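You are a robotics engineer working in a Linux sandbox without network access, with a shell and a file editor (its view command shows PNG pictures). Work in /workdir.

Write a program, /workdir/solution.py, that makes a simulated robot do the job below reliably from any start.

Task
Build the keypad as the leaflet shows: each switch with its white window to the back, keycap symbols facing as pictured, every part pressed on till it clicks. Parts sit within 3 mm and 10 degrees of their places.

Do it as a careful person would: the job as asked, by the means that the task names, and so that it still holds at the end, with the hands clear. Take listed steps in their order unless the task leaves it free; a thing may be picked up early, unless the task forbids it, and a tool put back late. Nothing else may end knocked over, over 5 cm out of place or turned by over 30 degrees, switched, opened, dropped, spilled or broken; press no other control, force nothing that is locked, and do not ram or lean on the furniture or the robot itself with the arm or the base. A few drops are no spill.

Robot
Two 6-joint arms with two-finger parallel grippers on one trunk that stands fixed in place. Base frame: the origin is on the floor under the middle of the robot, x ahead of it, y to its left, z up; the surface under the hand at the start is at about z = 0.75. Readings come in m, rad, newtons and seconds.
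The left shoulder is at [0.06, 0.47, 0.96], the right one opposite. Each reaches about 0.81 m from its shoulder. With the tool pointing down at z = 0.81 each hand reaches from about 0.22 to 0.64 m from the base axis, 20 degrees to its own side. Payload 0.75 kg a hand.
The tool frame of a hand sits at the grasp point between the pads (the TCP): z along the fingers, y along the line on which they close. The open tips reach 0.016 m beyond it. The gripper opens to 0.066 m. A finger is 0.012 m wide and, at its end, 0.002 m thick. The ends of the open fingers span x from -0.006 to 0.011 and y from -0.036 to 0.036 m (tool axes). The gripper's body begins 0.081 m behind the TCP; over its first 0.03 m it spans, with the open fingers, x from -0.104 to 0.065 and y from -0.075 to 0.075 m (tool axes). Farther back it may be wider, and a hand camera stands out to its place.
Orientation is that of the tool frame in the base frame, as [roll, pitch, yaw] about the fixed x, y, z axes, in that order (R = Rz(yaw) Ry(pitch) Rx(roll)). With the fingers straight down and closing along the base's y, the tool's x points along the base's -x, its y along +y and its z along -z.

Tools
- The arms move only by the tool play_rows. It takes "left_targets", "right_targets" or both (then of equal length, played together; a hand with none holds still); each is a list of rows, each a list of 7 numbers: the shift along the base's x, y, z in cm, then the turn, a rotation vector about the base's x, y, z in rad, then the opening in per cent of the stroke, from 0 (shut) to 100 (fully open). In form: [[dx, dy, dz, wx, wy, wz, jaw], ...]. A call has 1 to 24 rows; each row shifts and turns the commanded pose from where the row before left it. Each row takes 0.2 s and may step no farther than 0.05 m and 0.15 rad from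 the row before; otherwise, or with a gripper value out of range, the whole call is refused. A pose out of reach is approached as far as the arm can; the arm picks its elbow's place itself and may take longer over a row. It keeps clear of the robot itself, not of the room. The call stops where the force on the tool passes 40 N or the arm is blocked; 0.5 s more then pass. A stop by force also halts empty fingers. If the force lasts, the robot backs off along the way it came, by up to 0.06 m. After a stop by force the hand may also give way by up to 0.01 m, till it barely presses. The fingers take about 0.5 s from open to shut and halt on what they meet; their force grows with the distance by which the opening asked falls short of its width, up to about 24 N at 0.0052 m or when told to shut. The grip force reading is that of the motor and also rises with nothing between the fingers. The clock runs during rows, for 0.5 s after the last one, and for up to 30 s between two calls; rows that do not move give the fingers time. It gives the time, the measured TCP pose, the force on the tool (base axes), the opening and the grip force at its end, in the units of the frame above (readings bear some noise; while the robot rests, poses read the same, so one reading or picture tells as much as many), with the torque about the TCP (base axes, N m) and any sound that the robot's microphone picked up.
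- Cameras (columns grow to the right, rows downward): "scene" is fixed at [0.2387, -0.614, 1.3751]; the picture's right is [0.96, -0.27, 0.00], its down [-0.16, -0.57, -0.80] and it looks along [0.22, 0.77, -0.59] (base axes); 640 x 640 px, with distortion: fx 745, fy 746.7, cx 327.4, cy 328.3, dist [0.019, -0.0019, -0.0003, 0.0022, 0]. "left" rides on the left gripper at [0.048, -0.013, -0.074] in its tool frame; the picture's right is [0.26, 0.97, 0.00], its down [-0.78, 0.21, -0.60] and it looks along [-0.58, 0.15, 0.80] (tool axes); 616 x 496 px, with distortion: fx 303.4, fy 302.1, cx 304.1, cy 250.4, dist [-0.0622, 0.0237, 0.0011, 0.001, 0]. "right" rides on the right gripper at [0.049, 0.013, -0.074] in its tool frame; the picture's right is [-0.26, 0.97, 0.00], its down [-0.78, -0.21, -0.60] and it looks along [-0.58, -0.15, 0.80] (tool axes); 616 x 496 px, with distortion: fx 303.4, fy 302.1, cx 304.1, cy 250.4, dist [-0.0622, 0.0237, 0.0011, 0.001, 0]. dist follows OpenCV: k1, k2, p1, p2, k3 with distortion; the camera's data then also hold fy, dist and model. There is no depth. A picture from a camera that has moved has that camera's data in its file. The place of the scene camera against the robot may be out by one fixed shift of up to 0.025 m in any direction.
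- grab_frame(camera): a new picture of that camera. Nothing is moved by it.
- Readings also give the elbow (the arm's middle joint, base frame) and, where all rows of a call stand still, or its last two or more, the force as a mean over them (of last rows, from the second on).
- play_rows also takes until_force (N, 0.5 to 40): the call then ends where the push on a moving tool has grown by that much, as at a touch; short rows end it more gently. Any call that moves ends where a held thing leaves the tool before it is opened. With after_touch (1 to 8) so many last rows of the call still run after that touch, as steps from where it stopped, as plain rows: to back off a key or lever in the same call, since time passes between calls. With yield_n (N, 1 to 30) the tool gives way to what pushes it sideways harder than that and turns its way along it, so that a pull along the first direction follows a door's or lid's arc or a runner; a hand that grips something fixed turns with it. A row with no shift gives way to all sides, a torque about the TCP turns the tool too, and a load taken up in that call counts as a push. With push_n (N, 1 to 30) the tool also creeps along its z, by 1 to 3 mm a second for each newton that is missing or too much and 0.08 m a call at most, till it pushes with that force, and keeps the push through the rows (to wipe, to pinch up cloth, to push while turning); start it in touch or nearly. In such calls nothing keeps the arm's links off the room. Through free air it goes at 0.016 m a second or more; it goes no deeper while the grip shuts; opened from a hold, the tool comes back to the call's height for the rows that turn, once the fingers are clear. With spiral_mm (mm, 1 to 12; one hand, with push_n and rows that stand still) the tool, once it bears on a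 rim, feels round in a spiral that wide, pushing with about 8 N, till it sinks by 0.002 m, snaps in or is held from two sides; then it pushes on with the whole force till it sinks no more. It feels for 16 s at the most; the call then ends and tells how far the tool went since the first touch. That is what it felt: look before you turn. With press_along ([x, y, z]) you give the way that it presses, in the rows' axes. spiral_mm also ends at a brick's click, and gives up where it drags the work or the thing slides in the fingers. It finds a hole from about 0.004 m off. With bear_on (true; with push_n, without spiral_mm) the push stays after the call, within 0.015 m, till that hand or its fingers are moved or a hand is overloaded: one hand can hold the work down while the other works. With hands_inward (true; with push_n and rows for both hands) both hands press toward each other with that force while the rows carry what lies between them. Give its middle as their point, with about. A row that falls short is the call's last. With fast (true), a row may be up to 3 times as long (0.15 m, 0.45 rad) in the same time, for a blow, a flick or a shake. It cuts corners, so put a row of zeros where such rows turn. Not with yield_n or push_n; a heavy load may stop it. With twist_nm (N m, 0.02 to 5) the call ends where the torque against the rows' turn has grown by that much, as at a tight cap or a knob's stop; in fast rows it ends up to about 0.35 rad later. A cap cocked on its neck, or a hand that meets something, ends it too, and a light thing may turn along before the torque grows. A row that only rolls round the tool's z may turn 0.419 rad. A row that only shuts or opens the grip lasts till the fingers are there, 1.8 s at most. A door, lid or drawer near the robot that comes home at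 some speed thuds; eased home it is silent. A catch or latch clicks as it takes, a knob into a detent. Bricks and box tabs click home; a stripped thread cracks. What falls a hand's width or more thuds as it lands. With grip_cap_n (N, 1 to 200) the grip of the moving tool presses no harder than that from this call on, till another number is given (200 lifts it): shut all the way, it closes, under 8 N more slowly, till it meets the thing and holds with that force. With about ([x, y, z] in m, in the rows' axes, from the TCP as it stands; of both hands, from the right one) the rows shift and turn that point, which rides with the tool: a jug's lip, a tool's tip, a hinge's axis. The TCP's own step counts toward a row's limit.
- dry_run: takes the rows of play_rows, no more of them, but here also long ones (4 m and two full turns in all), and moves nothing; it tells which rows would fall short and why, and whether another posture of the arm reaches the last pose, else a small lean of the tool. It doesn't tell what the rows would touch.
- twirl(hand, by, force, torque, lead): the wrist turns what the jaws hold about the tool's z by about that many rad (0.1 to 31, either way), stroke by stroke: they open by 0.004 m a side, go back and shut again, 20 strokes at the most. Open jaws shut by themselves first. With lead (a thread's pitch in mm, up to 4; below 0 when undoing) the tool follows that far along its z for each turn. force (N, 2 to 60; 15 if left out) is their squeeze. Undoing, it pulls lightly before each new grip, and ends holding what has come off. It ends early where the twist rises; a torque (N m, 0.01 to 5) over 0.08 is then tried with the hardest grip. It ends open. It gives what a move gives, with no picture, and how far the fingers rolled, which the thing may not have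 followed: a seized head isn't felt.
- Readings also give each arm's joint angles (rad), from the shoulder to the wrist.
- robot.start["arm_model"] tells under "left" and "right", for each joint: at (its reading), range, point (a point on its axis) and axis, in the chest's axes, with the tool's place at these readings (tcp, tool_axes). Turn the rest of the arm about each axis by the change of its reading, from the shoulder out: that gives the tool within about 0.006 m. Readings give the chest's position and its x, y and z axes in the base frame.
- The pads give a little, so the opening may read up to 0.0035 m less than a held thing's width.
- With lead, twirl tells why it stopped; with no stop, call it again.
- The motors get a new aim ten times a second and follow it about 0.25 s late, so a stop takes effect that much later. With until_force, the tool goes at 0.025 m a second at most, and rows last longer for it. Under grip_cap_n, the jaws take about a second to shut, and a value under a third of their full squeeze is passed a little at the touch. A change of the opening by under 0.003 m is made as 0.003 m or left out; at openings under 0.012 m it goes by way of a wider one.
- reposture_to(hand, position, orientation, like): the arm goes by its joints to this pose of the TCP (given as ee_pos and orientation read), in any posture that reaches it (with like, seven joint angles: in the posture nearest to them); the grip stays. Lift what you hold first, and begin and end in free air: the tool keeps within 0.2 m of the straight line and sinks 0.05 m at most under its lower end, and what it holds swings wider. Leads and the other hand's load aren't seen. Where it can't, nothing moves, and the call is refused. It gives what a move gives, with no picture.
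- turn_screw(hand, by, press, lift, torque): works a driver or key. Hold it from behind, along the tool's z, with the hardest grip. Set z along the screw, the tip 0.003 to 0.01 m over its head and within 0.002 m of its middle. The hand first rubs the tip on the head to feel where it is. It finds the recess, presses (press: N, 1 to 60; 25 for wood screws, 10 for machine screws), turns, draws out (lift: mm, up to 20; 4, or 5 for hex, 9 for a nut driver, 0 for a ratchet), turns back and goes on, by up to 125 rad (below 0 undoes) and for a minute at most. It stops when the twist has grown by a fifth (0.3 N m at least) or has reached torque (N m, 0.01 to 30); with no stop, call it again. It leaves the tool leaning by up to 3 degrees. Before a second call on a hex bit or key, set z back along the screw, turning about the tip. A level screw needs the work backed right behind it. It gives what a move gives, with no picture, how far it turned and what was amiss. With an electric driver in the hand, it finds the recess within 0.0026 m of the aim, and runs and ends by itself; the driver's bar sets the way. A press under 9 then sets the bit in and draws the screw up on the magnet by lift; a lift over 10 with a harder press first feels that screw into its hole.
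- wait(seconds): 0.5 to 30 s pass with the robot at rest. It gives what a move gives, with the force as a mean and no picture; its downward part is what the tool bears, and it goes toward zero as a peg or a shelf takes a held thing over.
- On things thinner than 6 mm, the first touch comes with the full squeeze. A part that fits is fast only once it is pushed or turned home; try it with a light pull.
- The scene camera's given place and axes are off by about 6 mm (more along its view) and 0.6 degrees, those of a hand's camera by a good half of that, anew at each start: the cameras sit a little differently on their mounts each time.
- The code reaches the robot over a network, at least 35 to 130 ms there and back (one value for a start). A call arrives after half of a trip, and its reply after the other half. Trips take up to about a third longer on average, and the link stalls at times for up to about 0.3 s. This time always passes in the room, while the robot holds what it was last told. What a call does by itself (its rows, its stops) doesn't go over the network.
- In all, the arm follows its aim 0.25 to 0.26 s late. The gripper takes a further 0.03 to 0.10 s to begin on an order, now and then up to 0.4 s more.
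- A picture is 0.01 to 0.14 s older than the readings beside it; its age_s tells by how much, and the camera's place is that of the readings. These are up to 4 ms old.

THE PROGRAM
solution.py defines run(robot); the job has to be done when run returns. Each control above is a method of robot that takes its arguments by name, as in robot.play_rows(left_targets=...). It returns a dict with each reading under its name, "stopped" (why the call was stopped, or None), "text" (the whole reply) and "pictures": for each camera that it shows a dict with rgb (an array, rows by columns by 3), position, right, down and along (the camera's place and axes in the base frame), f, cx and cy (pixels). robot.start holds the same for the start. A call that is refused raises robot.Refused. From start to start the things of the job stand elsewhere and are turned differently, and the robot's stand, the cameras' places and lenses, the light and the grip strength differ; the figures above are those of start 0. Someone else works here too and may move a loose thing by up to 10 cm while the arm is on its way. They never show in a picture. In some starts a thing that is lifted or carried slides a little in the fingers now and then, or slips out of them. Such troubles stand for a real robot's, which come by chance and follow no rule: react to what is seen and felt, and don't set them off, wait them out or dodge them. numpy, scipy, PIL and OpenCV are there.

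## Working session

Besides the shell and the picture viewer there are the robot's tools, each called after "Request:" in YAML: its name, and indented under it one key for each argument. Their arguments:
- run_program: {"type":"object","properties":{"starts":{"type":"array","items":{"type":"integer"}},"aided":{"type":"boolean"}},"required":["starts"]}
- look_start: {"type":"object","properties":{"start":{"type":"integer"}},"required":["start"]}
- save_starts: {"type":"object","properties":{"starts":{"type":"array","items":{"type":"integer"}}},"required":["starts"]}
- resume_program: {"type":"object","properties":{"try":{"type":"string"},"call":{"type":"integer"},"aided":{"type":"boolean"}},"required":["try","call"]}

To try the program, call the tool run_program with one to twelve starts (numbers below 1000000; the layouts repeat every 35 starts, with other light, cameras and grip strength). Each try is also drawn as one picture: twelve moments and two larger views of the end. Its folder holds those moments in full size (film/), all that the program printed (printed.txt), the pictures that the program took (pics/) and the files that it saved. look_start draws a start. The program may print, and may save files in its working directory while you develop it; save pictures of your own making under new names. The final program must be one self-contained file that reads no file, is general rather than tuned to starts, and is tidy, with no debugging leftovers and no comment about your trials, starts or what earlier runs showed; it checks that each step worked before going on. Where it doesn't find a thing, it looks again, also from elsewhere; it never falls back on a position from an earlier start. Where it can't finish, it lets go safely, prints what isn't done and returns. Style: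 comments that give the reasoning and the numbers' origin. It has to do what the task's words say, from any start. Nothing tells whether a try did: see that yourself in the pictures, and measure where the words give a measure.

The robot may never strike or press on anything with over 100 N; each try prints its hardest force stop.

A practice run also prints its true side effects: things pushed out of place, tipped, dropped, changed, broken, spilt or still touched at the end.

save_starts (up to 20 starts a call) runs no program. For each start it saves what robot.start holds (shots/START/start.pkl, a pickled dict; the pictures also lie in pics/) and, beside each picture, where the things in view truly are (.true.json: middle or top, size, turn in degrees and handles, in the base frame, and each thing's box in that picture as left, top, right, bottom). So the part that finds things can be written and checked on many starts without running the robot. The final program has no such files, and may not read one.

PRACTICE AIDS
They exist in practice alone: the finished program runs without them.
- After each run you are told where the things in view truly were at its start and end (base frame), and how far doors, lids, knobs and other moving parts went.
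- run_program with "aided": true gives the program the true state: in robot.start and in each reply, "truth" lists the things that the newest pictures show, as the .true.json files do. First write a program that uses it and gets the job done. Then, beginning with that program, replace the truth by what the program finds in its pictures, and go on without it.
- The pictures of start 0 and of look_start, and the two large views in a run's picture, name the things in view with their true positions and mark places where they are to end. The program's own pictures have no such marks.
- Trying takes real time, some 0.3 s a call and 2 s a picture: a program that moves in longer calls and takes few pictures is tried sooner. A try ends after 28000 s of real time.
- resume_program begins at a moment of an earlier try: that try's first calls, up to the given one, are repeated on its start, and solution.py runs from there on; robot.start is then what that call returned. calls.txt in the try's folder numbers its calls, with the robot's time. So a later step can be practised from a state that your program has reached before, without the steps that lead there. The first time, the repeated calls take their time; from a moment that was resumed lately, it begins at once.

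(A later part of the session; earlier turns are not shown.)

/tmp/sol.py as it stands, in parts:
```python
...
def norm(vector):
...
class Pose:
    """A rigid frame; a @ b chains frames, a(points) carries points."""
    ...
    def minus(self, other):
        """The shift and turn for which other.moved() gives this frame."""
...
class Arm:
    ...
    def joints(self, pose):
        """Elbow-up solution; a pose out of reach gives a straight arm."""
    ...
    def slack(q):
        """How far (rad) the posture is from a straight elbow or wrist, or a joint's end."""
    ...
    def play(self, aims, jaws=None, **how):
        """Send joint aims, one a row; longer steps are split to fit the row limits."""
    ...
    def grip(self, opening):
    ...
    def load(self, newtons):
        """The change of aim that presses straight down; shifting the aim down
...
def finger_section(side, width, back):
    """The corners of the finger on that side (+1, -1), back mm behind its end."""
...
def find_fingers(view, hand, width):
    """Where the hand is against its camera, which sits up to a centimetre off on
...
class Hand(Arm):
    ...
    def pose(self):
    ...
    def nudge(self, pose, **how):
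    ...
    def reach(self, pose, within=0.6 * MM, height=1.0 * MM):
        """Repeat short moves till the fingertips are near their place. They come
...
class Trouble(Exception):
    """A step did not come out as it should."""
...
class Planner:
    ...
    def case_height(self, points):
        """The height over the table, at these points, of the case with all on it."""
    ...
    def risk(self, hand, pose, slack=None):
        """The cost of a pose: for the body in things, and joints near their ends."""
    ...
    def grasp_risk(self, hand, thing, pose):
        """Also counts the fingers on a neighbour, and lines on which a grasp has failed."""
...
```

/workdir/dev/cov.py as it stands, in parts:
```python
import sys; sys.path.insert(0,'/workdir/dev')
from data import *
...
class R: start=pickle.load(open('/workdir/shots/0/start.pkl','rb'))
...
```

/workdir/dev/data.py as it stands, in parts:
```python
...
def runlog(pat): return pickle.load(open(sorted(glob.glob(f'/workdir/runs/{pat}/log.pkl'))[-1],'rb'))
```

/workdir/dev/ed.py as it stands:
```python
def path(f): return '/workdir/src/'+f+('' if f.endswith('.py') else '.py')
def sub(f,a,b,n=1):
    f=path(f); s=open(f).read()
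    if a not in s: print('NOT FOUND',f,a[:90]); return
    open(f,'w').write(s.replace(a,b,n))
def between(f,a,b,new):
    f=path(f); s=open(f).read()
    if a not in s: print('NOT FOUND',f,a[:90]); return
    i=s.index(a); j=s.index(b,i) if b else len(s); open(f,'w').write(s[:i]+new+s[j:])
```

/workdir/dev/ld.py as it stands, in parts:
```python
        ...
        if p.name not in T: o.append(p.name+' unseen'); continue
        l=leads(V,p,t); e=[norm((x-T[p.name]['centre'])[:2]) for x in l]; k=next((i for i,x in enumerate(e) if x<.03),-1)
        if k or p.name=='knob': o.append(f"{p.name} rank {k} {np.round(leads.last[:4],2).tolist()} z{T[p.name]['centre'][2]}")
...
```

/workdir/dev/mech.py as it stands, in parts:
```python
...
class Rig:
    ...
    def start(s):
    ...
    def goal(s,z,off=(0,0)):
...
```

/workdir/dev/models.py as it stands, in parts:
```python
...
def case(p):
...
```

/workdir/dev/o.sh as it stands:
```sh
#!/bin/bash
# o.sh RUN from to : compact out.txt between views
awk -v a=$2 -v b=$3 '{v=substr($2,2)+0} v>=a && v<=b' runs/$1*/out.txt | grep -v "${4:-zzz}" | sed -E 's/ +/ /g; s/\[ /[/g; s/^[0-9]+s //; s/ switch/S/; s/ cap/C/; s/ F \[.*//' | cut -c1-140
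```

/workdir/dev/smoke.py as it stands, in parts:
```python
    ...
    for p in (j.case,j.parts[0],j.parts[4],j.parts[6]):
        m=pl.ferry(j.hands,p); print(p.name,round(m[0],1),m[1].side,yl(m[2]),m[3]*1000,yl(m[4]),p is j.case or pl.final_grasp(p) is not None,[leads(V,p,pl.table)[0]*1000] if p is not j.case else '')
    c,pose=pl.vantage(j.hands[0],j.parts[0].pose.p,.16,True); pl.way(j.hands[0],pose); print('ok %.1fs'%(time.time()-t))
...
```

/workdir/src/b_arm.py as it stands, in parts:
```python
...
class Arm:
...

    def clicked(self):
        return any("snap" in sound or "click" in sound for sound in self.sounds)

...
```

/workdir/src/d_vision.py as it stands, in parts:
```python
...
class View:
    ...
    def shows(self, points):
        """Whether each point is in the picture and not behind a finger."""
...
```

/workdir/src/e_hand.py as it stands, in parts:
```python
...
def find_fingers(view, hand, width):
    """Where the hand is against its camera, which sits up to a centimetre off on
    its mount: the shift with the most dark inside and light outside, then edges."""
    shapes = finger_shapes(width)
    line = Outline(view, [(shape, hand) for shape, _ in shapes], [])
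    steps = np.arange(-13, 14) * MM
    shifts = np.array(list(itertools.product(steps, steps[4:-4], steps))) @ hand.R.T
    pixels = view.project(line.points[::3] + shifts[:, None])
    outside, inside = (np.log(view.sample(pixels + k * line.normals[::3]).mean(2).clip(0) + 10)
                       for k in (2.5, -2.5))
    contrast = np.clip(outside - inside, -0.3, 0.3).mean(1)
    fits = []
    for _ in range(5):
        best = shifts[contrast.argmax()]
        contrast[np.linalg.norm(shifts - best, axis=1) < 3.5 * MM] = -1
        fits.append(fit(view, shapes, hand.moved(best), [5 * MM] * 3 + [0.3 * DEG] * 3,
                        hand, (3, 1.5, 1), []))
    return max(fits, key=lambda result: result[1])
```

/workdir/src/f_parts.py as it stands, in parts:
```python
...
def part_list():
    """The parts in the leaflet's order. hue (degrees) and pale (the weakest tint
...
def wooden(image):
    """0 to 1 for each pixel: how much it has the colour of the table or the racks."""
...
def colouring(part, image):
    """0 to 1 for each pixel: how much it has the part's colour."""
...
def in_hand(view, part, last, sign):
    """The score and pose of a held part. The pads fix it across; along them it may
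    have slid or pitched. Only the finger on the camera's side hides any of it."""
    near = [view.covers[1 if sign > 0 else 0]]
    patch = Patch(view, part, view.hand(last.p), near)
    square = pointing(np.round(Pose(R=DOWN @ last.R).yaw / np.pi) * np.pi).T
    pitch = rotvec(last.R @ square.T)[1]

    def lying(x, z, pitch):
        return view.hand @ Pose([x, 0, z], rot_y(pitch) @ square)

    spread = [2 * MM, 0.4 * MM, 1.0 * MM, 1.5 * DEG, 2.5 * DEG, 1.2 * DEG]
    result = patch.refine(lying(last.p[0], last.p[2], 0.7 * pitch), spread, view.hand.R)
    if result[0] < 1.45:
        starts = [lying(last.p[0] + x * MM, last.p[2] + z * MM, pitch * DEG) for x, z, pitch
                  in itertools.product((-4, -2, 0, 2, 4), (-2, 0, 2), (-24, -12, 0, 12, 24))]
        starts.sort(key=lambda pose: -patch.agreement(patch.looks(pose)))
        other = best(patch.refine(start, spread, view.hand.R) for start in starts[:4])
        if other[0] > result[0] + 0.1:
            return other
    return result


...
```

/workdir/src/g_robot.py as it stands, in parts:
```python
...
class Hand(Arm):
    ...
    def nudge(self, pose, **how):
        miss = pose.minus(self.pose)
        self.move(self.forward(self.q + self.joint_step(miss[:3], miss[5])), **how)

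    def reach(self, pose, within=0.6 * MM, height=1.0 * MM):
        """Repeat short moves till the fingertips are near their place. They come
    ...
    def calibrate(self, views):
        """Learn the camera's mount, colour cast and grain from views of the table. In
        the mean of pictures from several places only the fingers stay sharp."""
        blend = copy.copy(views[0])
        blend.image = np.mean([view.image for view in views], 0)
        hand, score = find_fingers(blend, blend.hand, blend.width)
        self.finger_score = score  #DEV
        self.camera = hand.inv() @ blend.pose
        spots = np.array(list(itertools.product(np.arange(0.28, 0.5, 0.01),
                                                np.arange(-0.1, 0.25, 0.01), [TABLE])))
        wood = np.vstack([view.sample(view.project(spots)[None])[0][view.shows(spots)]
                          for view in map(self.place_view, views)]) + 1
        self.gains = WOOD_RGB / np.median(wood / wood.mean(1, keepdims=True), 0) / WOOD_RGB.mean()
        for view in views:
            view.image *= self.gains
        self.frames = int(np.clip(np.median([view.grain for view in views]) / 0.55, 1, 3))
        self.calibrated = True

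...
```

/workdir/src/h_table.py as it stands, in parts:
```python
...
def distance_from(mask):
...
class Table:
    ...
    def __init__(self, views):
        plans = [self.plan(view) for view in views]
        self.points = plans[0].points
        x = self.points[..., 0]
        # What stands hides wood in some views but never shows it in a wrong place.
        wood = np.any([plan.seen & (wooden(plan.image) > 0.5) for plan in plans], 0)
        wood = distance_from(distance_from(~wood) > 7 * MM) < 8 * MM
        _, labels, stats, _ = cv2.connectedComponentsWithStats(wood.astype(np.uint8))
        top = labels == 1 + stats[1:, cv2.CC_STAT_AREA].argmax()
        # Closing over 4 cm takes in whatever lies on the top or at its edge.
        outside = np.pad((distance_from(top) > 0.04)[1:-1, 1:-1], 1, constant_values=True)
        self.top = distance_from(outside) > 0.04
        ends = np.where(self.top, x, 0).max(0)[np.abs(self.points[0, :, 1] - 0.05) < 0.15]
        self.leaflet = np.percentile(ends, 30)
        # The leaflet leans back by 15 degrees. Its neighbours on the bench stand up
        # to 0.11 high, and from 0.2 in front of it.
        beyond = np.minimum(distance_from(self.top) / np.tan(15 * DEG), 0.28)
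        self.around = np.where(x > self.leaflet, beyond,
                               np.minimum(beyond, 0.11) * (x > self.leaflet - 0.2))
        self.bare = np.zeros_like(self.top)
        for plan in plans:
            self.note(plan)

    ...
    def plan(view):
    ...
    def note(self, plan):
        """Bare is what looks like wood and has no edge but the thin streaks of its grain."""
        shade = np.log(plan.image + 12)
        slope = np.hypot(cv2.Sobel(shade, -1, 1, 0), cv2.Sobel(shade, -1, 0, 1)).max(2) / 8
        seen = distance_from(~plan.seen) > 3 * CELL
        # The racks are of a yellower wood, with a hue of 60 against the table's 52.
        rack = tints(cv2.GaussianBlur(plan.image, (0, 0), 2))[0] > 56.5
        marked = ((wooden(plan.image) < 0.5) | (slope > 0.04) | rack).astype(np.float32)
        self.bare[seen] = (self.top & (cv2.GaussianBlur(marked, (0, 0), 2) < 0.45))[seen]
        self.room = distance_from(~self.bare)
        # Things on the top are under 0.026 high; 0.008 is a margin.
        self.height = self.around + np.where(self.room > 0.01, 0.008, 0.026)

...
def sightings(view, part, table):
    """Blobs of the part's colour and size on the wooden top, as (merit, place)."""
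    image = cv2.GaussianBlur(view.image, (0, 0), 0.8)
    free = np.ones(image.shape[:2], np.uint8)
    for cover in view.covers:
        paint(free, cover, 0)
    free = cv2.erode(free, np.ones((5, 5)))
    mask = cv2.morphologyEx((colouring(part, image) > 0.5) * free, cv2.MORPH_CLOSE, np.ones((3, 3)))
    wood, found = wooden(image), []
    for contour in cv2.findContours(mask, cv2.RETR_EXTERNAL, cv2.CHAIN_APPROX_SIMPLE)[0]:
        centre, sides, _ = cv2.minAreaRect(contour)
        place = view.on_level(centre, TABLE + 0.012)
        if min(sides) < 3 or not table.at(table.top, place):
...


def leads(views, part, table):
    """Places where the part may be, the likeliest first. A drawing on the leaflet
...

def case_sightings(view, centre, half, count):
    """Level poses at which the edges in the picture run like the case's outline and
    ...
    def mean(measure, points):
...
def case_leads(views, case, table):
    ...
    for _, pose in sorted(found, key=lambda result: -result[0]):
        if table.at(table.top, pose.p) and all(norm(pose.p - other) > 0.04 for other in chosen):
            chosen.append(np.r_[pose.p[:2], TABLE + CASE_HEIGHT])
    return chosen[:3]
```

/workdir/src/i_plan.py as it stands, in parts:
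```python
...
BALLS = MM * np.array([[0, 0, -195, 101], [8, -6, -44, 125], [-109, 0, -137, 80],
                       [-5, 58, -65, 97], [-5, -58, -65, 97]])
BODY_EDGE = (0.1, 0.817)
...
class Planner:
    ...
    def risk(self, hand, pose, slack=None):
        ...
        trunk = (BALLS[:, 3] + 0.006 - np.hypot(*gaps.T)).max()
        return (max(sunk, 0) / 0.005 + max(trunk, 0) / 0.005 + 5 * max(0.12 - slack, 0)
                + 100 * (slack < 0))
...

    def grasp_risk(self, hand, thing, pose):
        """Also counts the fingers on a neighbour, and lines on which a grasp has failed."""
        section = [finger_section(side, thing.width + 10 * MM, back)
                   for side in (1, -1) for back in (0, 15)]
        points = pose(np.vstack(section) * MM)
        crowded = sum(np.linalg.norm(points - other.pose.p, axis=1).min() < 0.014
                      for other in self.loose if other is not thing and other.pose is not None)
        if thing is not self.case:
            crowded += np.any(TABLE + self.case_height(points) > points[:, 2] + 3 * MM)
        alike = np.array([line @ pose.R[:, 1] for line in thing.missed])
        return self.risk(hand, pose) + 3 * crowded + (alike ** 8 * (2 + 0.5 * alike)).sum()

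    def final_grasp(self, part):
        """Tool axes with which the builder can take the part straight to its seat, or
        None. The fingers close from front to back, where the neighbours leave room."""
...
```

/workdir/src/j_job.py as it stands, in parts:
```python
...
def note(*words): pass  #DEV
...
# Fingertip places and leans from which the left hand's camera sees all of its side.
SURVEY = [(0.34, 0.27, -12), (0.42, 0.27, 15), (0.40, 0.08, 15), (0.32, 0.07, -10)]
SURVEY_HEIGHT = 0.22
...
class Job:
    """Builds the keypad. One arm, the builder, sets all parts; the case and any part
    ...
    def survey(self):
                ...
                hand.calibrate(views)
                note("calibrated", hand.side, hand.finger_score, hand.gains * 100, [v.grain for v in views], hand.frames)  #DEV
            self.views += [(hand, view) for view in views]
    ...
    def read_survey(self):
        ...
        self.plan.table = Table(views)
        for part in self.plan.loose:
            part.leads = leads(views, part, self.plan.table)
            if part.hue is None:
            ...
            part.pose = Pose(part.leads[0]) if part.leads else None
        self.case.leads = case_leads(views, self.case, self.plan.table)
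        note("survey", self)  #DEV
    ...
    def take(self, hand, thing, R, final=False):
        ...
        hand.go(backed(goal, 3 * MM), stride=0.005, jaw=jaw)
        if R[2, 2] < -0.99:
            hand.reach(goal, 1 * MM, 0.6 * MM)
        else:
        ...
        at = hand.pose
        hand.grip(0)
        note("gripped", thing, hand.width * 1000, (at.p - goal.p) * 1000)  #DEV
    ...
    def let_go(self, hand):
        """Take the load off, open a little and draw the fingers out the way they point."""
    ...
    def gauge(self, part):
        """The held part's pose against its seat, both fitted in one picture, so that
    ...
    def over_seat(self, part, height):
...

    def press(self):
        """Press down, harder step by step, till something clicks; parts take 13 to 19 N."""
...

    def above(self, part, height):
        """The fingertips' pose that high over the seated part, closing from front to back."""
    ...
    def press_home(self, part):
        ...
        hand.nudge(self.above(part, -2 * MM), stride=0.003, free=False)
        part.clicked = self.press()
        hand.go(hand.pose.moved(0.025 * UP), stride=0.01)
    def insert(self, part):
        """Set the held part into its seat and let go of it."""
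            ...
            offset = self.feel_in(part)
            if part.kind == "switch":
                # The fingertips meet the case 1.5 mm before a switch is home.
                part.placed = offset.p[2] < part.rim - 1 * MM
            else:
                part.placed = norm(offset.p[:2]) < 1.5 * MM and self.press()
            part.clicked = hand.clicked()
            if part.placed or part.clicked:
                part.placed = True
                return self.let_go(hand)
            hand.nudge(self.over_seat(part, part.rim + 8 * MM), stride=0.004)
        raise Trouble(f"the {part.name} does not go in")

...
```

View /tmp/m.png

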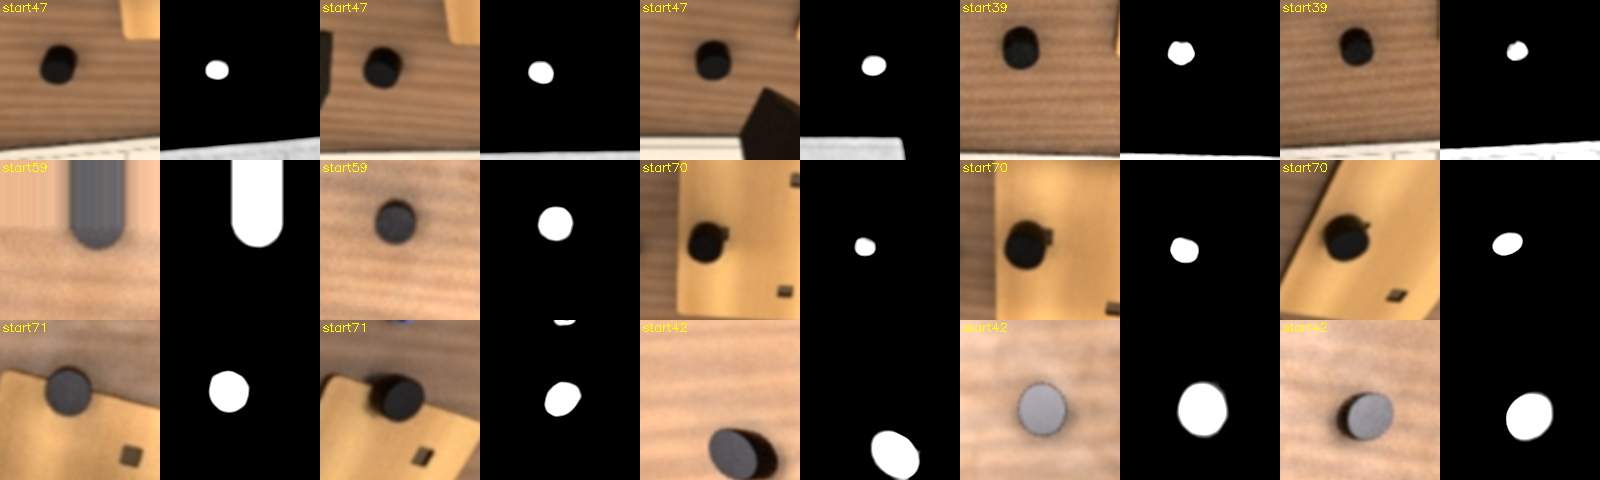

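```bash
cd /workdir && python - <<'EOF'
import sys; sys.path.insert(0,'/workdir/dev')
from ed import *
sub('h_table','''    mask = cv2.morphologyEx((colouring(part, image) > 0.5) * free, cv2.MORPH_CLOSE, np.ones((3, 3)))
''','''    mask = colouring(part, image) > 0.5
    if part.hue is None:
        # Unless it glares, the knob is far darker than what lies round it.
        bright = image.mean(2).clip(0, 255).astype(np.uint8)
        mask |= bright < 0.45 * cv2.medianBlur(bright, 75)
    mask = cv2.morphologyEx(mask * free, cv2.MORPH_CLOSE, np.ones((3, 3)))
''')
between('h_table','def leads(','def case_sightings','''def leads(views, part, table, taken):
    """Places where the part may be, the likeliest first; those taken by other parts are
    unlikely. A drawing on the leaflet lands on another place of the table from every
    view, so it finds no support."""
    found = [sightings(view, part, table) for view in views]
    ranked = []
    for _, place in itertools.chain(*found):
        near = [max([merit for merit, other in some if norm(other - place) < 0.018], default=0)
                for some in found]
        merit = sum(near) / (1 + sum(view.shows(place) for view in views))
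        ranked.append((merit * (0.1 if any(norm(place - p) < 0.012 for p in taken) else 1), place))
    chosen = []
    for merit, place in sorted(ranked, key=lambda lead: -lead[0]):
        if all(norm(place - other) > 0.02 for other in chosen):
            chosen.append(place)
    leads.last = sorted([m for m, p in ranked if any(p is c for c in chosen)])[::-1]  #DEV
    return chosen[:3]


''')
between('j_job','''        for part in self.plan.loose:
            part.leads = leads(''','''        self.case.leads = case_leads''','''        taken = []
        for part in self.plan.loose:
            # The other parts have grey and black in them too; the knob comes last.
            part.leads = leads(views, part, self.plan.table, taken if part.hue is None else [])
            part.pose = Pose(part.leads[0]) if part.leads else None
            taken += part.leads[:1]
''')
sub('j_job','SURVEY = [(0.34, 0.27, -12), (0.42, 0.27, 15), (0.40, 0.08, 15), (0.32, 0.07, -10)]',
 'SURVEY = [(0.32, 0.29, -15), (0.42, 0.28, 15), (0.41, 0.08, 15), (0.33, 0.05, -5),\n          (0.27, 0.08, -18)]')
# case at the edge
sub('h_table','''        beyond = np.minimum(distance_from(self.top) / np.tan(15 * DEG), 0.28)
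''','''        self.off = distance_from(self.top)
        beyond = np.minimum(self.off / np.tan(15 * DEG), 0.28)
''')
sub('h_table','''        if table.at(table.top, pose.p) and all(norm(pose.p - other) > 0.04 for other in chosen):
''','''        # It may overhang the top's edge, and hide it.
        if table.at(table.off, pose.p) < 0.05 and all(norm(pose.p - p) > 0.04 for p in chosen):
''')
# racks
sub('h_table','''        self.bare = np.zeros_like(self.top)
''','''        self.bare, self.racks = np.zeros_like(self.top), np.zeros_like(self.top)
''')
sub('h_table','''        self.room = distance_from(~self.bare)
''','''        self.racks[seen] = (rack & (wooden(plan.image) > 0.5))[seen]
        self.room = distance_from(~self.bare)
''')
between('i_plan','    def grasp_risk(','        alike =','''    def grasp_risk(self, hand, thing, pose):
        """Also counts the fingers on a neighbour, and lines on which a grasp has failed."""
        section = [finger_section(side, thing.width + 12 * MM, back)
                   for side in (1, -1) for back in (0, 12)]
        points = pose(np.vstack(section) * MM)
        crowded = sum(np.linalg.norm(points - other.pose.p, axis=1).min() < 0.014
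                      for other in self.loose if other is not thing and other.pose is not None)
        if thing is not self.case:
            crowded += np.any(TABLE + self.case_height(points) > points[:, 2] + 3 * MM)
        if pose.p[2] < TABLE + 0.011:
            # Racks are 9 mm high. One under both fingers is one that the thing stands on.
            on_rack = self.table.at(self.table.racks, points).reshape(2, -1).mean(1)
            crowded += min(2 * np.ptp(on_rack), 1)
''')
sub('i_plan','''        return self.risk(hand, pose) + 3 * crowded''','''        return self.risk(hand, pose) + 4 * crowded''')
# descent guard
between('j_job','''        if R[2, 2] < -0.99:
            hand.reach(goal''','''        hand.grip(0)''','''        if hand.pose.p[2] > goal.p[2] + 8 * MM:
            raise Trouble(f"a finger lands on something beside the {thing.name}")
        if R[2, 2] < -0.99:
            hand.reach(goal, 1 * MM, 0.6 * MM)
        else:
            hand.go(goal, stride=0.003)
            if 1.5 * MM < norm(goal.p - hand.pose.p) and not hand.bears():
                hand.go(goal, stride=0.003)
        if hand.pose.p[2] > goal.p[2] + 4 * MM:
            raise Trouble(f"the fingers do not get down to the {thing.name}")
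        at = hand.pose  #DEV
''')
sub('b_arm','''    def clicked(self):''','''    def bears(self):
        """Whether the tool leans on something; friction alone reads up to about 10 N."""
        return self.force[2] > 14

    def clicked(self):''')
sub('g_robot','''            miss = pose.minus(self.pose)
            if norm(miss[:2]) > 5 * MM or''','''            miss = pose.minus(self.pose)
            if self.bears():
                break
            if norm(miss[:2]) > 5 * MM or''')
# pressing
between('j_job','    def press(self):','    def above(','''    def press(self, most):
        """Press down, harder step by step, till something clicks (parts take 13 to 19 N)
        or the force reads most."""
        hand = self.plan.builder
        rest, last = hand.aim.copy(), 0
        for force in (14, 18, 22, 26, 30):
            if hand.clicked() or hand.force[2] > most:
                break
            hand.play([rest + hand.load(f) for f in np.linspace(last, force, 4)])
            note("press", force, hand.force, hand.pose.p * 1000, hand.sounds)  #DEV
            last = force
        hand.play([rest + hand.load(last / 2), rest])
        return hand.clicked()

''')
sub('j_job','part.clicked = self.press()','part.clicked = self.press(28)')
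between('j_job','''            if part.kind == "switch":
                # The fingertips meet''','''            hand.nudge(self.over_seat(part, part.rim + 8''','''            if part.kind == "switch":
                # The fingertips meet the case 1.5 mm before a switch is home.
                part.placed = offset.p[2] < part.rim - 1 * MM
            elif norm(offset.p[:2]) < 1.5 * MM and not self.press(20) and part.kind == "knob":
                # A weak grip slides down the knob; well on its shaft, it stands by itself.
                part.placed = self.gauge(part).p[2] < part.rim - 6 * MM
            part.clicked = hand.clicked()
            if part.placed or part.clicked:
                part.placed = True
                return self.let_go(hand)
''')
sub('g_robot','''        hand, score = find_fingers(blend, blend.hand, blend.width)
        self.finger_score = score  #DEV
''','''        hand = find_fingers(blend, blend.hand, blend.width)
''')
sub('e_hand','return max(fits, key=lambda result: result[1])','return max(fits, key=lambda result: result[1])[0]')
sub('j_job','hand.side, hand.finger_score, ','hand.side, ')
s=open('/workdir/dev/ld.py').read().replace('leads(V,p,t);','leads(V,p,t,tk if p.hue is None else []); tk+=l[:1];').replace('o=[]\n','o=[]; tk=[]\n'); open('/workdir/dev/ld.py','w').write(s)
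s=open('/workdir/dev/smoke.py').read().replace('leads(V,p,pl.table)','leads(V,p,pl.table,[])'); open('/workdir/dev/smoke.py','w').write(s)
EOF
python dev/ld.py '03[012]*' '02[789]*'; python dev/cov.py | sed -n '1p;10,22p'; python dev/smoke.py 027_start47
```

```text
031_start47 knob rank 0 [0.6, 0.09, 0.06, 0.06] z0.758
031_start58 knob rank 0 [0.58, 0.08, 0.06, 0.01] z0.758
032_start55 knob rank -1 [0.54, 0.06, 0.05] z0.758 ['-', '-', '-', '-', '-', '-', '-', '-']
032_start59 knob rank 0 [0.47, 0.06, 0.05, 0.0] z0.758
032_start70 knob rank 0 [0.68, 0.66, 0.33, 0.16] z0.767
032_start71 knob rank 0 [0.54, 0.13, 0.06, 0.03] z0.767
027_start47 purple switch rank 1 [0.49, 0.12] z0.759 knob rank 0 [0.61, 0.06, 0.06, 0.06] z0.758
027_start58 knob rank 0 [0.55, 0.11, 0.06, 0.0] z0.758
029_start39 knob rank 1 [0.48, 0.45, 0.36, 0.3] z0.758
029_start42 knob rank 0 [0.62, 0.1, 0.06] z0.758
029_start47 knob rank 0 [0.61, 0.16, 0.09, 0.07] z0.758
029_start58 knob rank 0 [0.59, 0.08, 0.06, 0.01] z0.758
(0.32, 0.29, -15) slack 0.59 risk 0.0; (0.42, 0.28, 15) slack 0.78 risk 0.0; (0.41, 0.08, 15) slack 0.76 risk 0.0; (0.33, 0.05, -5) slack 0.49 risk 0.0; (0.27, 0.08, -18) slack 0.42 risk 0.0; 
0.44 .1113334445455557775554544433
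0.41 .11.2222333444446644444333222
0.38 11112222221222224422222122222
0.35 11222232232333333333333232233
0.32 11222233322334443344443223332
0.29 11122223333444443244444433322
0.26 11122223333555533234555333322
0.23 11112222222333322223333222222
0.20 ....1111111122222222221111111
0.17 ....1111111122222222221111111
0.14 .....11..................1111
0.11 .............................
case 0.9 left y-54/l-0 [300.  80. 750.] y-75/l-0 True 
blue switch 0.1 left y-82/l-0 [310.  50. 750.] y-60/l-0 True [array([472.7, 326.1, 762. ])]
green cap 8.5 left y90/l-35 [290. 120. 750.] y-120/l50 False [array([491.2, 148.1, 762. ])]
knob 0.2 left y120/l-15 [310.  50. 750.] y-60/l-15 False [array([570.9, 147.4, 762. ])]
ok 2.4s
```

```bash
cd /workdir && bash dev/o.sh 032_start55 48 59 survey; bash dev/o.sh 032_start55 72 92 "landed\|gauge\|track case"; bash dev/o.sh 032_start55 194 199 "landed\|gauge\|track case"
```

```text
v48 spot case 0.74 [497.4 -169.2 768.9] y-8 T2 ERR [-1.6 5.8 -3.1] y-0 T0
v48 level left [-0. -1.9 0. ] 0.03
v49 spot case 0.66 [498. -168.1 772.2] y-9 T3 ERR [-1. 6.9 0.2] y-1 T0
v49 level right [-1.8 2.2 0. ] 0.05
v49 builder [10.6 12.1]
v50 spot case 0.68 [496.9 -173.5 772.5] y-9 T0 ERR [-2.1 1.5 0.5] y-1 T0
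v50 ferry case 9.0 right y171/l-0 -> [300. 80. 750.] y-90/l-0
v51 track case 0.76 [496.8 -173.3 773. ] y-9 T1 ERR [-2.2 1.7 1. ] y-1 T0
v52 track case 0.76 [497.2 -173.3 772.9] y-9 T1 ERR [-1.8 1.7 0.9] y-1 T0
v52 gripped case 53.6 [0.2 0.5 0.1]
v52 set down case [2.9 1.4 2.3] [5.1 7.6 4.4] 0.62
v53 spot case 0.71 [313.3 84.2 771.7] y91 T3 ERR [7.3 5.2 -0.3] y1 T0
v53 level left [-3.1 -0.6 0. ] 2.96
v54 spot blueS 1.37 [496.1 42. 761.7] y77 T0 ERR [1.1 1. 2.7] y1 T0
v54 ferry blueS 4.0 left y167/l-15 -> [420. 390. 750.] y-30/l-15
v55 track blueS 0.0 none
v55 SETBACK the blueS is no longer there
v56 spot case 0.81 [302.8 81.5 774.4] y91 T1 ERR [-3.2 2.5 2.4] y1 T0
v57 spot blueS 1.27 [520. 131. 759.4] y52 T30 ERR [-3. 0. 0.4] y-8 T25
v58 spot blueS 1.65 [521.3 134.8 757.6] y64 T24 ERR [-1.7 3.8 -1.4] y4 T25
v59 spot blueS 1.64 [522.3 131.3 761.4] y63 T26 ERR [-0.7 0.3 2.4] y3 T25
v59 ferry blueS 3.0 left y50/l27 -> [380. 160. 750.] y-120/l42
v72 spot orangeS 1.76 [364.6 329.5 762.2] y139 T1 ERR [-1.4 -1.5 3.2] y1 T0
v73 track orangeS 1.85 [366.5 330.8 761.9] y138 T1 ERR [0.5 -0.2 2.9] y0 T0
v74 track orangeS 1.78 [366.9 330.9 761.6] y139 T0 ERR [0.9 -0.1 2.6] y1 T0
v74 gripped orangeS 14.4 [-0.6 -0. 0.1]
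v75 in hand orangeS 1.21 [-0.2 0.4 -2.4] [1.8 -1.5]
v76 in hand orangeS 1.22 [-0.1 0.5 -2.7] [1.5 -0.2]
v77 in hand orangeS 1.11 [0.3 0.8 -3.2] [1.4 -0.6]
v78 in hand orangeS 1.05 [0.5 0.2 -3.5] [0.8 -0.2]
v79 in hand orangeS 1.11 [0.5 0.2 -3.6] [0.6 0.8]
v80 in hand orangeS 1.04 [0.8 0.9 -4.3] [1.4 -0. ]
v81 in hand orangeS 1.05 [1. 0.8 -5.1] [1.6 1. ]
v81 SETBACK the orangeS has slid up between the fingers
v82 set down orangeS [0.8 -1.6 3.7] [-4.8 5.2 17. ] 1.52
v83 spot case 0.76 [307.2 75.4 773.3] y90 T0 ERR [0.2 2.4 1.3] y1 T0
v84 spot orangeS 1.72 [285.9 177.4 757.6] y125 T28 ERR [0.9 0.4 -1.4] y3 T25
v85 track orangeS -0.05 [289.9 175.2 763.7] y123 T25 ERR [4.9 -1.8 4.7] y1 T25
v85 SETBACK the orangeS is no longer there
v86 spot case 0.72 [307. 75.6 773. ] y90 T0 ERR [0. 2.6 1. ] y1 T0
v87 spot orangeS 1.72 [286.4 177.4 757.3] y125 T28 ERR [1.4 0.4 -1.7] y3 T25
v88 track orangeS 0.96 [292.7 171. 759.6] y127 T35 ERR [7.7 -6. 0.6] y5 T25
v89 track orangeS 1.44 [291.7 171. 760.8] y124 T30 ERR [6.7 -6. 1.8] y2 T25
v89 gripped orangeS 14.4 [-6.9 10.6 -0.3]
v90 in hand orangeS 1.37 [-8.1 0.1 -0.3] [0.4 -2.5]
v91 in hand orangeS -0.61 [-6.3 0.2 1.6] [0.6 23.8]
v91 SETBACK the orangeS has turned in the fingers
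v92 set down orangeS [-1.3 -0.1 1.3] [-4.9 5.4 7.7] 2.43
v194 spot knob 1.75 [199.1 66.6 758.3] y-4 T0 ERR [-1.9 2.6 0.3] y-53 T0
v194 ferry knob 0.8 left y176/l35 -> [400. 130. 750.] y-0/l35
v195 track knob 0.43 [196.5 64.1 765.8] y-4 T0 ERR [-4.5 0.1 7.8] y-53 T0
v195 SETBACK the knob is no longer there
v196 spot case 0.79 [299.4 72.8 774.4] y89 T1 ERR [-2.6 2.8 2.4] y1 T0
v197 spot knob 1.6 [198.8 67.3 757.7] y-6 T0 ERR [-2.2 3.3 -0.3] y-55 T0
v197 ferry knob 2.8 left y159/l35 -> [430. 140. 750.] y-0/l35
v198 track knob 1.9 [199.6 70.4 760.8] y-5 T0 ERR [-1.4 6.4 2.8] y-54 T0
v199 track knob 1.14 [201. 70.1 761.3] y-2 T0 ERR [-0. 6.1 3.3] y-51 T0
v199 gripped knob 20.7 [-0.2 0.1 -0.6]
v199 set down knob [2.8 -2.3 6.2] [-8.2 8.1 13.9] 0.97
```

```bash
cd /workdir && bash dev/o.sh 032_start55 76 80 "track case\|in hand"; awk '/ v87 spot/,/ v89 gripped/' runs/032_start55/trace.txt | sed -E 's/ +/ /g; s/\[ /[/g' | cut -c1-130; python dev/ov.py 032_start55 4 130 79 85 88 195
```

```text
v76 gauge [-0.8 1.3 9.7] [1.3 -1.9 -0.3] TRUE [-1. 1.7 10. ] y0 T7
v76 landed [0.9 -0.1 0.4] [-3.1 7.8 7.6]
v76 landed [0.5 -0.3 0.2] [-0.2 1. 8.7]
v76 landed [0.4 -0.6 0. ] [-4.1 7. 9.5]
v76 landed [0.1 -1.4 -0.6] [0.3 2.2 8.5]
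v77 gauge [0.6 -0.2 5.4] [1.3 -1.3 -0.5] TRUE [-0. 0.7 5. ] y-1 T9
v78 gauge [-2.5 0.7 9.9] [-2.4 -0.8 0.1] TRUE [-2. -0.4 10. ] y0 T8
v78 landed [-0.7 -1. 1.8] [-4.3 5.5 6.1]
v78 landed [1.1 0.8 0.1] [-2.8 4.6 5.3]
v78 landed [1. 0.6 -0. ] [-0.9 1.9 5.2]
v78 landed [0.5 0.5 -0.2] [-0.5 0.4 7.2]
v78 landed [0.8 -1. -0.4] [-0.8 2.9 5.4]
v79 gauge [0.5 0.5 5.4] [-1.8 -1.9 -0.3] TRUE [-0. 0.7 5. ] y0 T9
v80 gauge [-0.1 2.1 10.9] [0.2 0.3 -0.2] TRUE [-0. 2.7 10. ] y0 T11
v80 landed [1.8 1.1 1. ] [-0.1 1.1 7.1]
v80 landed [1.5 0.8 0.9] [-6.6 10. 6.7]
v80 landed [0.1 0.1 0.6] [-2.9 4.9 5.6]
v80 landed [0.1 -0.1 0.5] [0.7 -1.8 7.1]
v80 landed [-1.1 0.1 0.2] [0.9 -0.6 6.6]
483s v87 spot orange switch 1.72 [286.4 177.4 757.3] y125 T28 ERR [1.4 0.4 -1.7] y3 T25
 # l 7 [-9.5 -0.2 -27.5] -> [273. 183.4 793.2] F [2. -1.2 2.9] w 35.9 aim-q [7.8 -14.2 -6.3 17. 10.4 -22.7] 
485s v88 track orange switch 0.96 [292.7 171. 759.6] y127 T35 ERR [7.7 -6. 0.6] y5 T25
 # l 3 [14.3 -9. -22.1] -> [274.5 183.9 784.9] F [0.1 4.1 4.2] w 35.9 aim-q [-16.8 59.7 -27.2 -301.1 0.3 298.8] 
487s v89 track orange switch 1.44 [291.7 171. 760.8] y124 T30 ERR [6.7 -6. 1.8] y2 T25
 # l 3 [5.6 -0.1 -1.2] -> [275.7 183.5 783.2] F [-2.9 4.6 3.9] w 35.9 aim-q [-16.2 42.1 -18.9 -343.5 -20.5 339.9] 
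 # l 6 [6.3 -3.5 -18.5] -> [282.2 180.7 764.9] F [-2.8 3.7 4.1] w 24.1 aim-q [1.1 25.9 -18.3 -350.9 16.2 355.1] 
 # l 6 [1.2 -0.2 -7.2] -> [285.8 181.3 758.8] F [-2. 2.6 3.9] w 23.7 aim-q [2.1 9. -12.8 -316. 2.5 316.1] 
 # l 4 [-1.7 3.5 -7. ] -> [285.7 181.1 758.5] F [-0.4 1.6 2.8] w 23.7 aim-q [4.3 8.5 -2.1 -376.6 5.6 377.9] 
 # l 2 [0. 0. 0.] -> [285.3 181.4 758.2] F [-0.7 4. 3.5] w 14.4 aim-q [3. -8.9 -4.3 -384.9 4.1 385.5] 
494s v89 gripped orange switch 14.4 [-6.9 10.6 -0.3]
```

View /tmp/m.png

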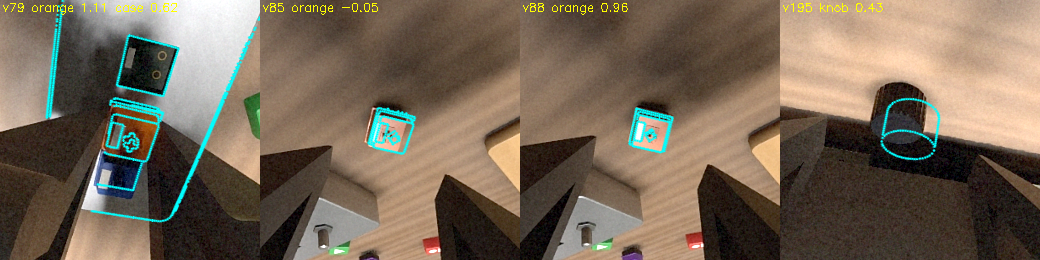

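```bash
cd /workdir && cat > /tmp/t.py <<'EOF'
import sys,re; sys.path.insert(0,'/workdir/dev')
from data import *
from j_job import *
np.set_printoptions(precision=2)
class R: start=pickle.load(open('/workdir/shots/0/start.pkl','rb'))
j=Job(R); h=j.hands[0]
print([ (np.round(x['range'],2).tolist()) for x in R.start['arm_model']['left']['joints']] if 'joints' in R.start['arm_model']['left'] else R.start['arm_model']['left'].keys())
L=runlog('032_start55')
for i in (85,88,89):
    d=L[i]; p=d['hand']; q=h.joints(d['read']); print(i,q,h.slack(q),p.p,p.R[:,2],p.R[:,1],j.plan.risk(h,p,1), (BALLS[:,3]-np.hypot(*((d['read']@TIPS_IN_TOOL)(BALLS[:,:3])[:,::2]-BODY_EDGE).clip(0).T))*1000)
EOF
python /tmp/t.py; for f in runs/03[012]*/out.txt runs/029*/out.txt; do awk '/gripped.*switch/{n=0} /in hand.*switch/{h=$0; k=1; next} /gauge/ && k {if(n++==1) print h, $0; k=0}' $f; done | sed -E 's/ +/ /g; s/\[ /[/g; s/[0-9]+s v[0-9]+ //g; s/in hand [a-z]+ switch//; s/gauge \[[^]]*\]//; s/TRUE \[[^]]*\]//; s/ F .*//' | paste - - 
```

```text
dict_keys(['at', 'range', 'point', 'axis', 'slides', 'tcp', 'tool_axes'])
85 [ 1.13  0.21  2.4  -1.23  0.36  1.32] 0.16148323950892274 [0.27 0.18 0.8 ] [ 0.43 -0.23 -0.87] [0.76 0.61 0.21] 0.0 [ -67.95  -21.07 -136.19 -100.04   -8.08]
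88 [ 1.13  0.22  2.4  -1.27  0.36  1.36] 0.15866459806485012 [0.27 0.18 0.79] [ 0.43 -0.23 -0.87] [0.76 0.62 0.21] 0.0 [ -64.07  -19.79 -132.98  -97.97   -6.46]
89 [ 1.13  0.25  2.4  -1.35  0.36  1.45] 0.15726379522789719 [0.27 0.18 0.79] [ 0.43 -0.23 -0.87] [0.76 0.62 0.22] 0.0 [ -57.01  -20.95 -128.21  -97.18   -6.77]
 1.33 [-0.6 0.2 -4.2] [0.7 -0.1]  [0.4 -0.2 -0. ]  y0 T4	 1.46 [-0.5 0. -2.9] [0.4 -0.9]  [0.4 0.4 -0.3]  y-1 T2
 1.3 [-1.3 0.2 -2.4] [1.2 -1.1]  [0.9 -0.8 0.1]  y-1 T3	 1.41 [-0.9 0.2 -2.9] [0.6 -0.2]  [-0.3 0.3 -0.3]  y-1 T2
 1.5 [-0.8 -0.2 -0.8] [-0.3 -1. ]  [0.9 0.6 0.2]  y1 T2	 1.38 [-0. 0.2 -2.3] [0.8 -1.6]  [1.6 -0.3 -0.5]  y-1 T4
 1.5 [0. 0.2 -2.5] [0.9 -0.6]  [0.8 0.5 -0.3]  y-1 T3	 1.52 [-0. -0. -3.1] [-0.2 -1.1]  [-0.1 -0.2 -0.1]  y1 T2
 0.79 [-0.2 -0.4 -4. ] [-0.7 -0.2]  [1.2 23.6 0.3]  y1 T24	 1.69 [-0.6 0. -3.2] [0.2 -1.1]  [-0.9 0.8 0.2]  y1 T3
 1.56 [-0.2 -0.1 -1.8] [-0.7 -0.8]  [1.5 -0.7 -0.2]  y0 T2	 1.33 [-0.1 0.5 -3.6] [1.3 -1.6]  [1.8 1.2 0.2]  y0 T7
 1.44 [-0.8 -0.2 -1.9] [-1.2 -0.5]  [0.2 1. -0.3]  y0 T2	 1.3 [-0.1 -0.1 -2.9] [-0.5 -1.2]  [-0.1 0.6 -0.7]  y0 T2
 1.37 [1.1 -0. -2.6] [-0.1 -0.3]  [-1.8 0.1 0.2]  y0 T1	 0.67 [0.8 0.3 0.4] [0. 23.3]  [-1.6 11.4 -0.1]  y1 T14
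 1.27 [2.5 0.1 -3.4] [0.2 -0.5]  [0. -0.2 0.1]  y0 T1	 1.36 [1.4 0.1 -3.5] [1.2 -1.2]  [1.9 2.5 -0.2]  y-1 T3
 1.22 [-0.1 0.5 -2.7] [1.5 -0.2]  [1.3 -1.9 -0.3]  y0 T7	 1.32 [-0.8 0.2 -3.5] [1.4 0.5]  [1.7 1.7 0.7]  y1 T5
 1.33 [-1. 0.2 -2.7] [0.7 -0.1]  [0.4 0.6 -0.2]  y-1 T3	 1.27 [-2.6 -0.5 -2.5] [-1.1 -0.3]  [-1.3 1.2 -0.2]  y0 T2
 1.25 [0.3 -0.1 -2.4] [-0.2 2.4]  [0.2 -0.3 -0.4]  y-1 T3	 1.04 [0.9 -0. -3.5] [-0.4 7.8]  [-0.2 4.4 -0.4]  y-1 T11
 1.29 [-0.3 0.1 -0.5] [0.4 -1.2]  [-0.4 -0.1 0.3]  y1 T1	 1.49 [-0.7 -0.2 -2. ] [-1.1 -1. ]  [-0.2 -0.9 0.2]  y2 T4
 1.2 [-0.1 -0. -0.6] [-0.1 -1.5]  [-0.3 0.2 0.3]  y1 T1	 1.47 [0.1 0.2 -1.8] [0.7 -1.4]  [-0.2 -1.4 -0.4]  y-1 T1
 1.3 [0. 0.3 -2.9] [1.8 -0.8]  [0.3 -0.5 0.8]  y0 T3	 1.56 [1.7 -0.3 -0.6] [-0.9 1.3]  [1. -1.2 0.2]  y1 T3
```

```bash
cd /workdir && python -c "
import pickle;print(pickle.load(open('shots/0/start.pkl','rb'))['arm_model']['left']['range'])"; cat > dev/ih.py <<'EOF'
import sys,re; sys.path.insert(0,'/workdir/dev')
from data import *
import f_parts
from j_job import *
P={p.name:p for p in part_list()}; rows=[]
for f in sorted(glob.glob('/workdir/runs/03*/log.pkl')+glob.glob('/workdir/runs/029*/log.pkl')):
    L=pickle.load(open(f,'rb'))
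    for i,d in enumerate(L):
        for n in d['notes']:
            if n[0]=='in hand' and sys.argv[1] in n[1] and 'campose' in d:
                c=[m for m in d['notes'] if m[1]=='case']
                if not c or c[0][3] is None: continue
                v=load(d); r=[d['truth'][n[1]]['tilt']]
                for roll,y in [(1.5,.4),(3,.5),(6,.7)]:
                    f_parts.RS=(roll,y)
                    s,p=in_hand(v,P[n[1]],d['held_at'],1 if d['side']=='left' else -1)
                    r+=[(c[0][3].inv()@p).tilt/DEG,s]
                rows.append(r)
R=np.array(rows,float); np.set_printoptions(precision=2)
for lo,hi in[(0,3),(4,5),(6,12),(13,40)]:
    r=R[(R[:,0]>=lo)&(R[:,0]<=hi)]; print(lo,hi,len(r),'true',r[:,0].mean().round(1),'tilt',r[:,1::2].mean(0),'rms',np.sqrt(((r[:,1::2]-r[:,:1])**2).mean(0)),'score',r[:,2::2].mean(0))
EOF
python - <<'EOF'
import sys; sys.path.insert(0,'/workdir/dev')
from ed import *
sub('f_parts','spread = [2 * MM, 0.4 * MM, 1.0 * MM, 1.5 * DEG, 2.5 * DEG, 1.2 * DEG]','spread = [2 * MM, RS[1] * MM, 1.0 * MM, RS[0] * DEG, 2.5 * DEG, 1.2 * DEG]')
EOF
time python dev/ih.py switch
```

```text
[[-3.05433, 3.05433], [-1.81514, 1.22173], [0.0, 0.0], [0.03491, 3.10669], [-3.05433, 3.05433], [-1.8326, 2.19911], [-3.05433, 3.05433]]
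0 3 56 true 2.2 tilt [1.65 2.29 2.8 ] rms [2.46 2.93 2.67] score [1.35 1.36 1.37]
4 5 13 true 4.3 tilt [2.   3.11 4.2 ] rms [2.57 1.51 0.86] score [1.3  1.33 1.34]
6 12 13 true 8.2 tilt [3.82 5.29 7.14] rms [6.11 4.61 2.19] score [1.16 1.24 1.28]
13 40 1 true 14.0 tilt [11.85 11.88 11.62] rms [2.15 2.12 2.38] score [0.7  0.72 0.72]
real	0m25.216s
user	0m25.238s
sys	0m0.198s
```

```bash
cd /workdir && python - <<'EOF'
import sys; sys.path.insert(0,'/workdir/dev')
from ed import *
sub('f_parts','''    spread = [2 * MM, RS[1] * MM, 1.0 * MM, RS[0] * DEG, 2.5 * DEG, 1.2 * DEG]
''','''    # On its thin flange a switch can also roll, till its housing meets a pad.
    across, roll = (0.6, 5) if part.kind == "switch" else (0.4, 1.5)
    spread = [2 * MM, across * MM, 1.0 * MM, roll * DEG, 2.5 * DEG, 1.2 * DEG]
''')
sub('i_plan','max(trunk, 0) / 0.005','max(trunk, 0) / 0.002')
sub('j_job','''        if hand.pose.p[2] > goal.p[2] + 4 * MM:
            raise Trouble(f"the fingers do not get down to the {thing.name}")''','''        if norm(hand.pose.p - goal.p) > 4.5 * MM:
            raise Trouble(f"the fingers do not get to the {thing.name}")''')
sub('j_job','''            elif norm(offset.p[:2]) < 1.5 * MM and not self.press(20) and part.kind == "knob":
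                # A weak grip slides down the knob; well on its shaft, it stands by itself.
                part.placed = self.gauge(part).p[2] < part.rim - 6 * MM
''','''            elif norm(offset.p[:2]) < 1.5 * MM:
                if not self.press(20) and part.kind == "knob":
                    # A weak grip slides down the knob; well on its shaft, it stands by itself.
                    part.placed = self.gauge(part).p[2] < part.rim - 6 * MM
''')
EOF
python dev/smoke.py 027_start47; grep -h "gripped" runs/03[12]*/out.txt | sed -E 's/.*\[//; s/\]//' | awk '{d=sqrt($1*$1+$2*$2+$3*$3); if(d>2.5) print d}' | sort -n | tr '\n' ' '; python dev/lay.py | cut -c1-3 | head -0
```

```text
case 0.9 left y-54/l-0 [300.  80. 750.] y-75/l-0 True 
blue switch 0.1 left y-82/l-0 [310.  50. 750.] y-60/l-0 True [array([472.7, 326.1, 762. ])]
green cap 8.5 left y90/l-35 [290. 120. 750.] y-120/l50 False [array([491.2, 148.1, 762. ])]
knob 0.2 left y120/l-15 [310.  50. 750.] y-60/l-15 False [array([570.9, 147.4, 762. ])]
ok 2.6s
2.52389 2.52587 2.74591 2.96816 12.6515 
```

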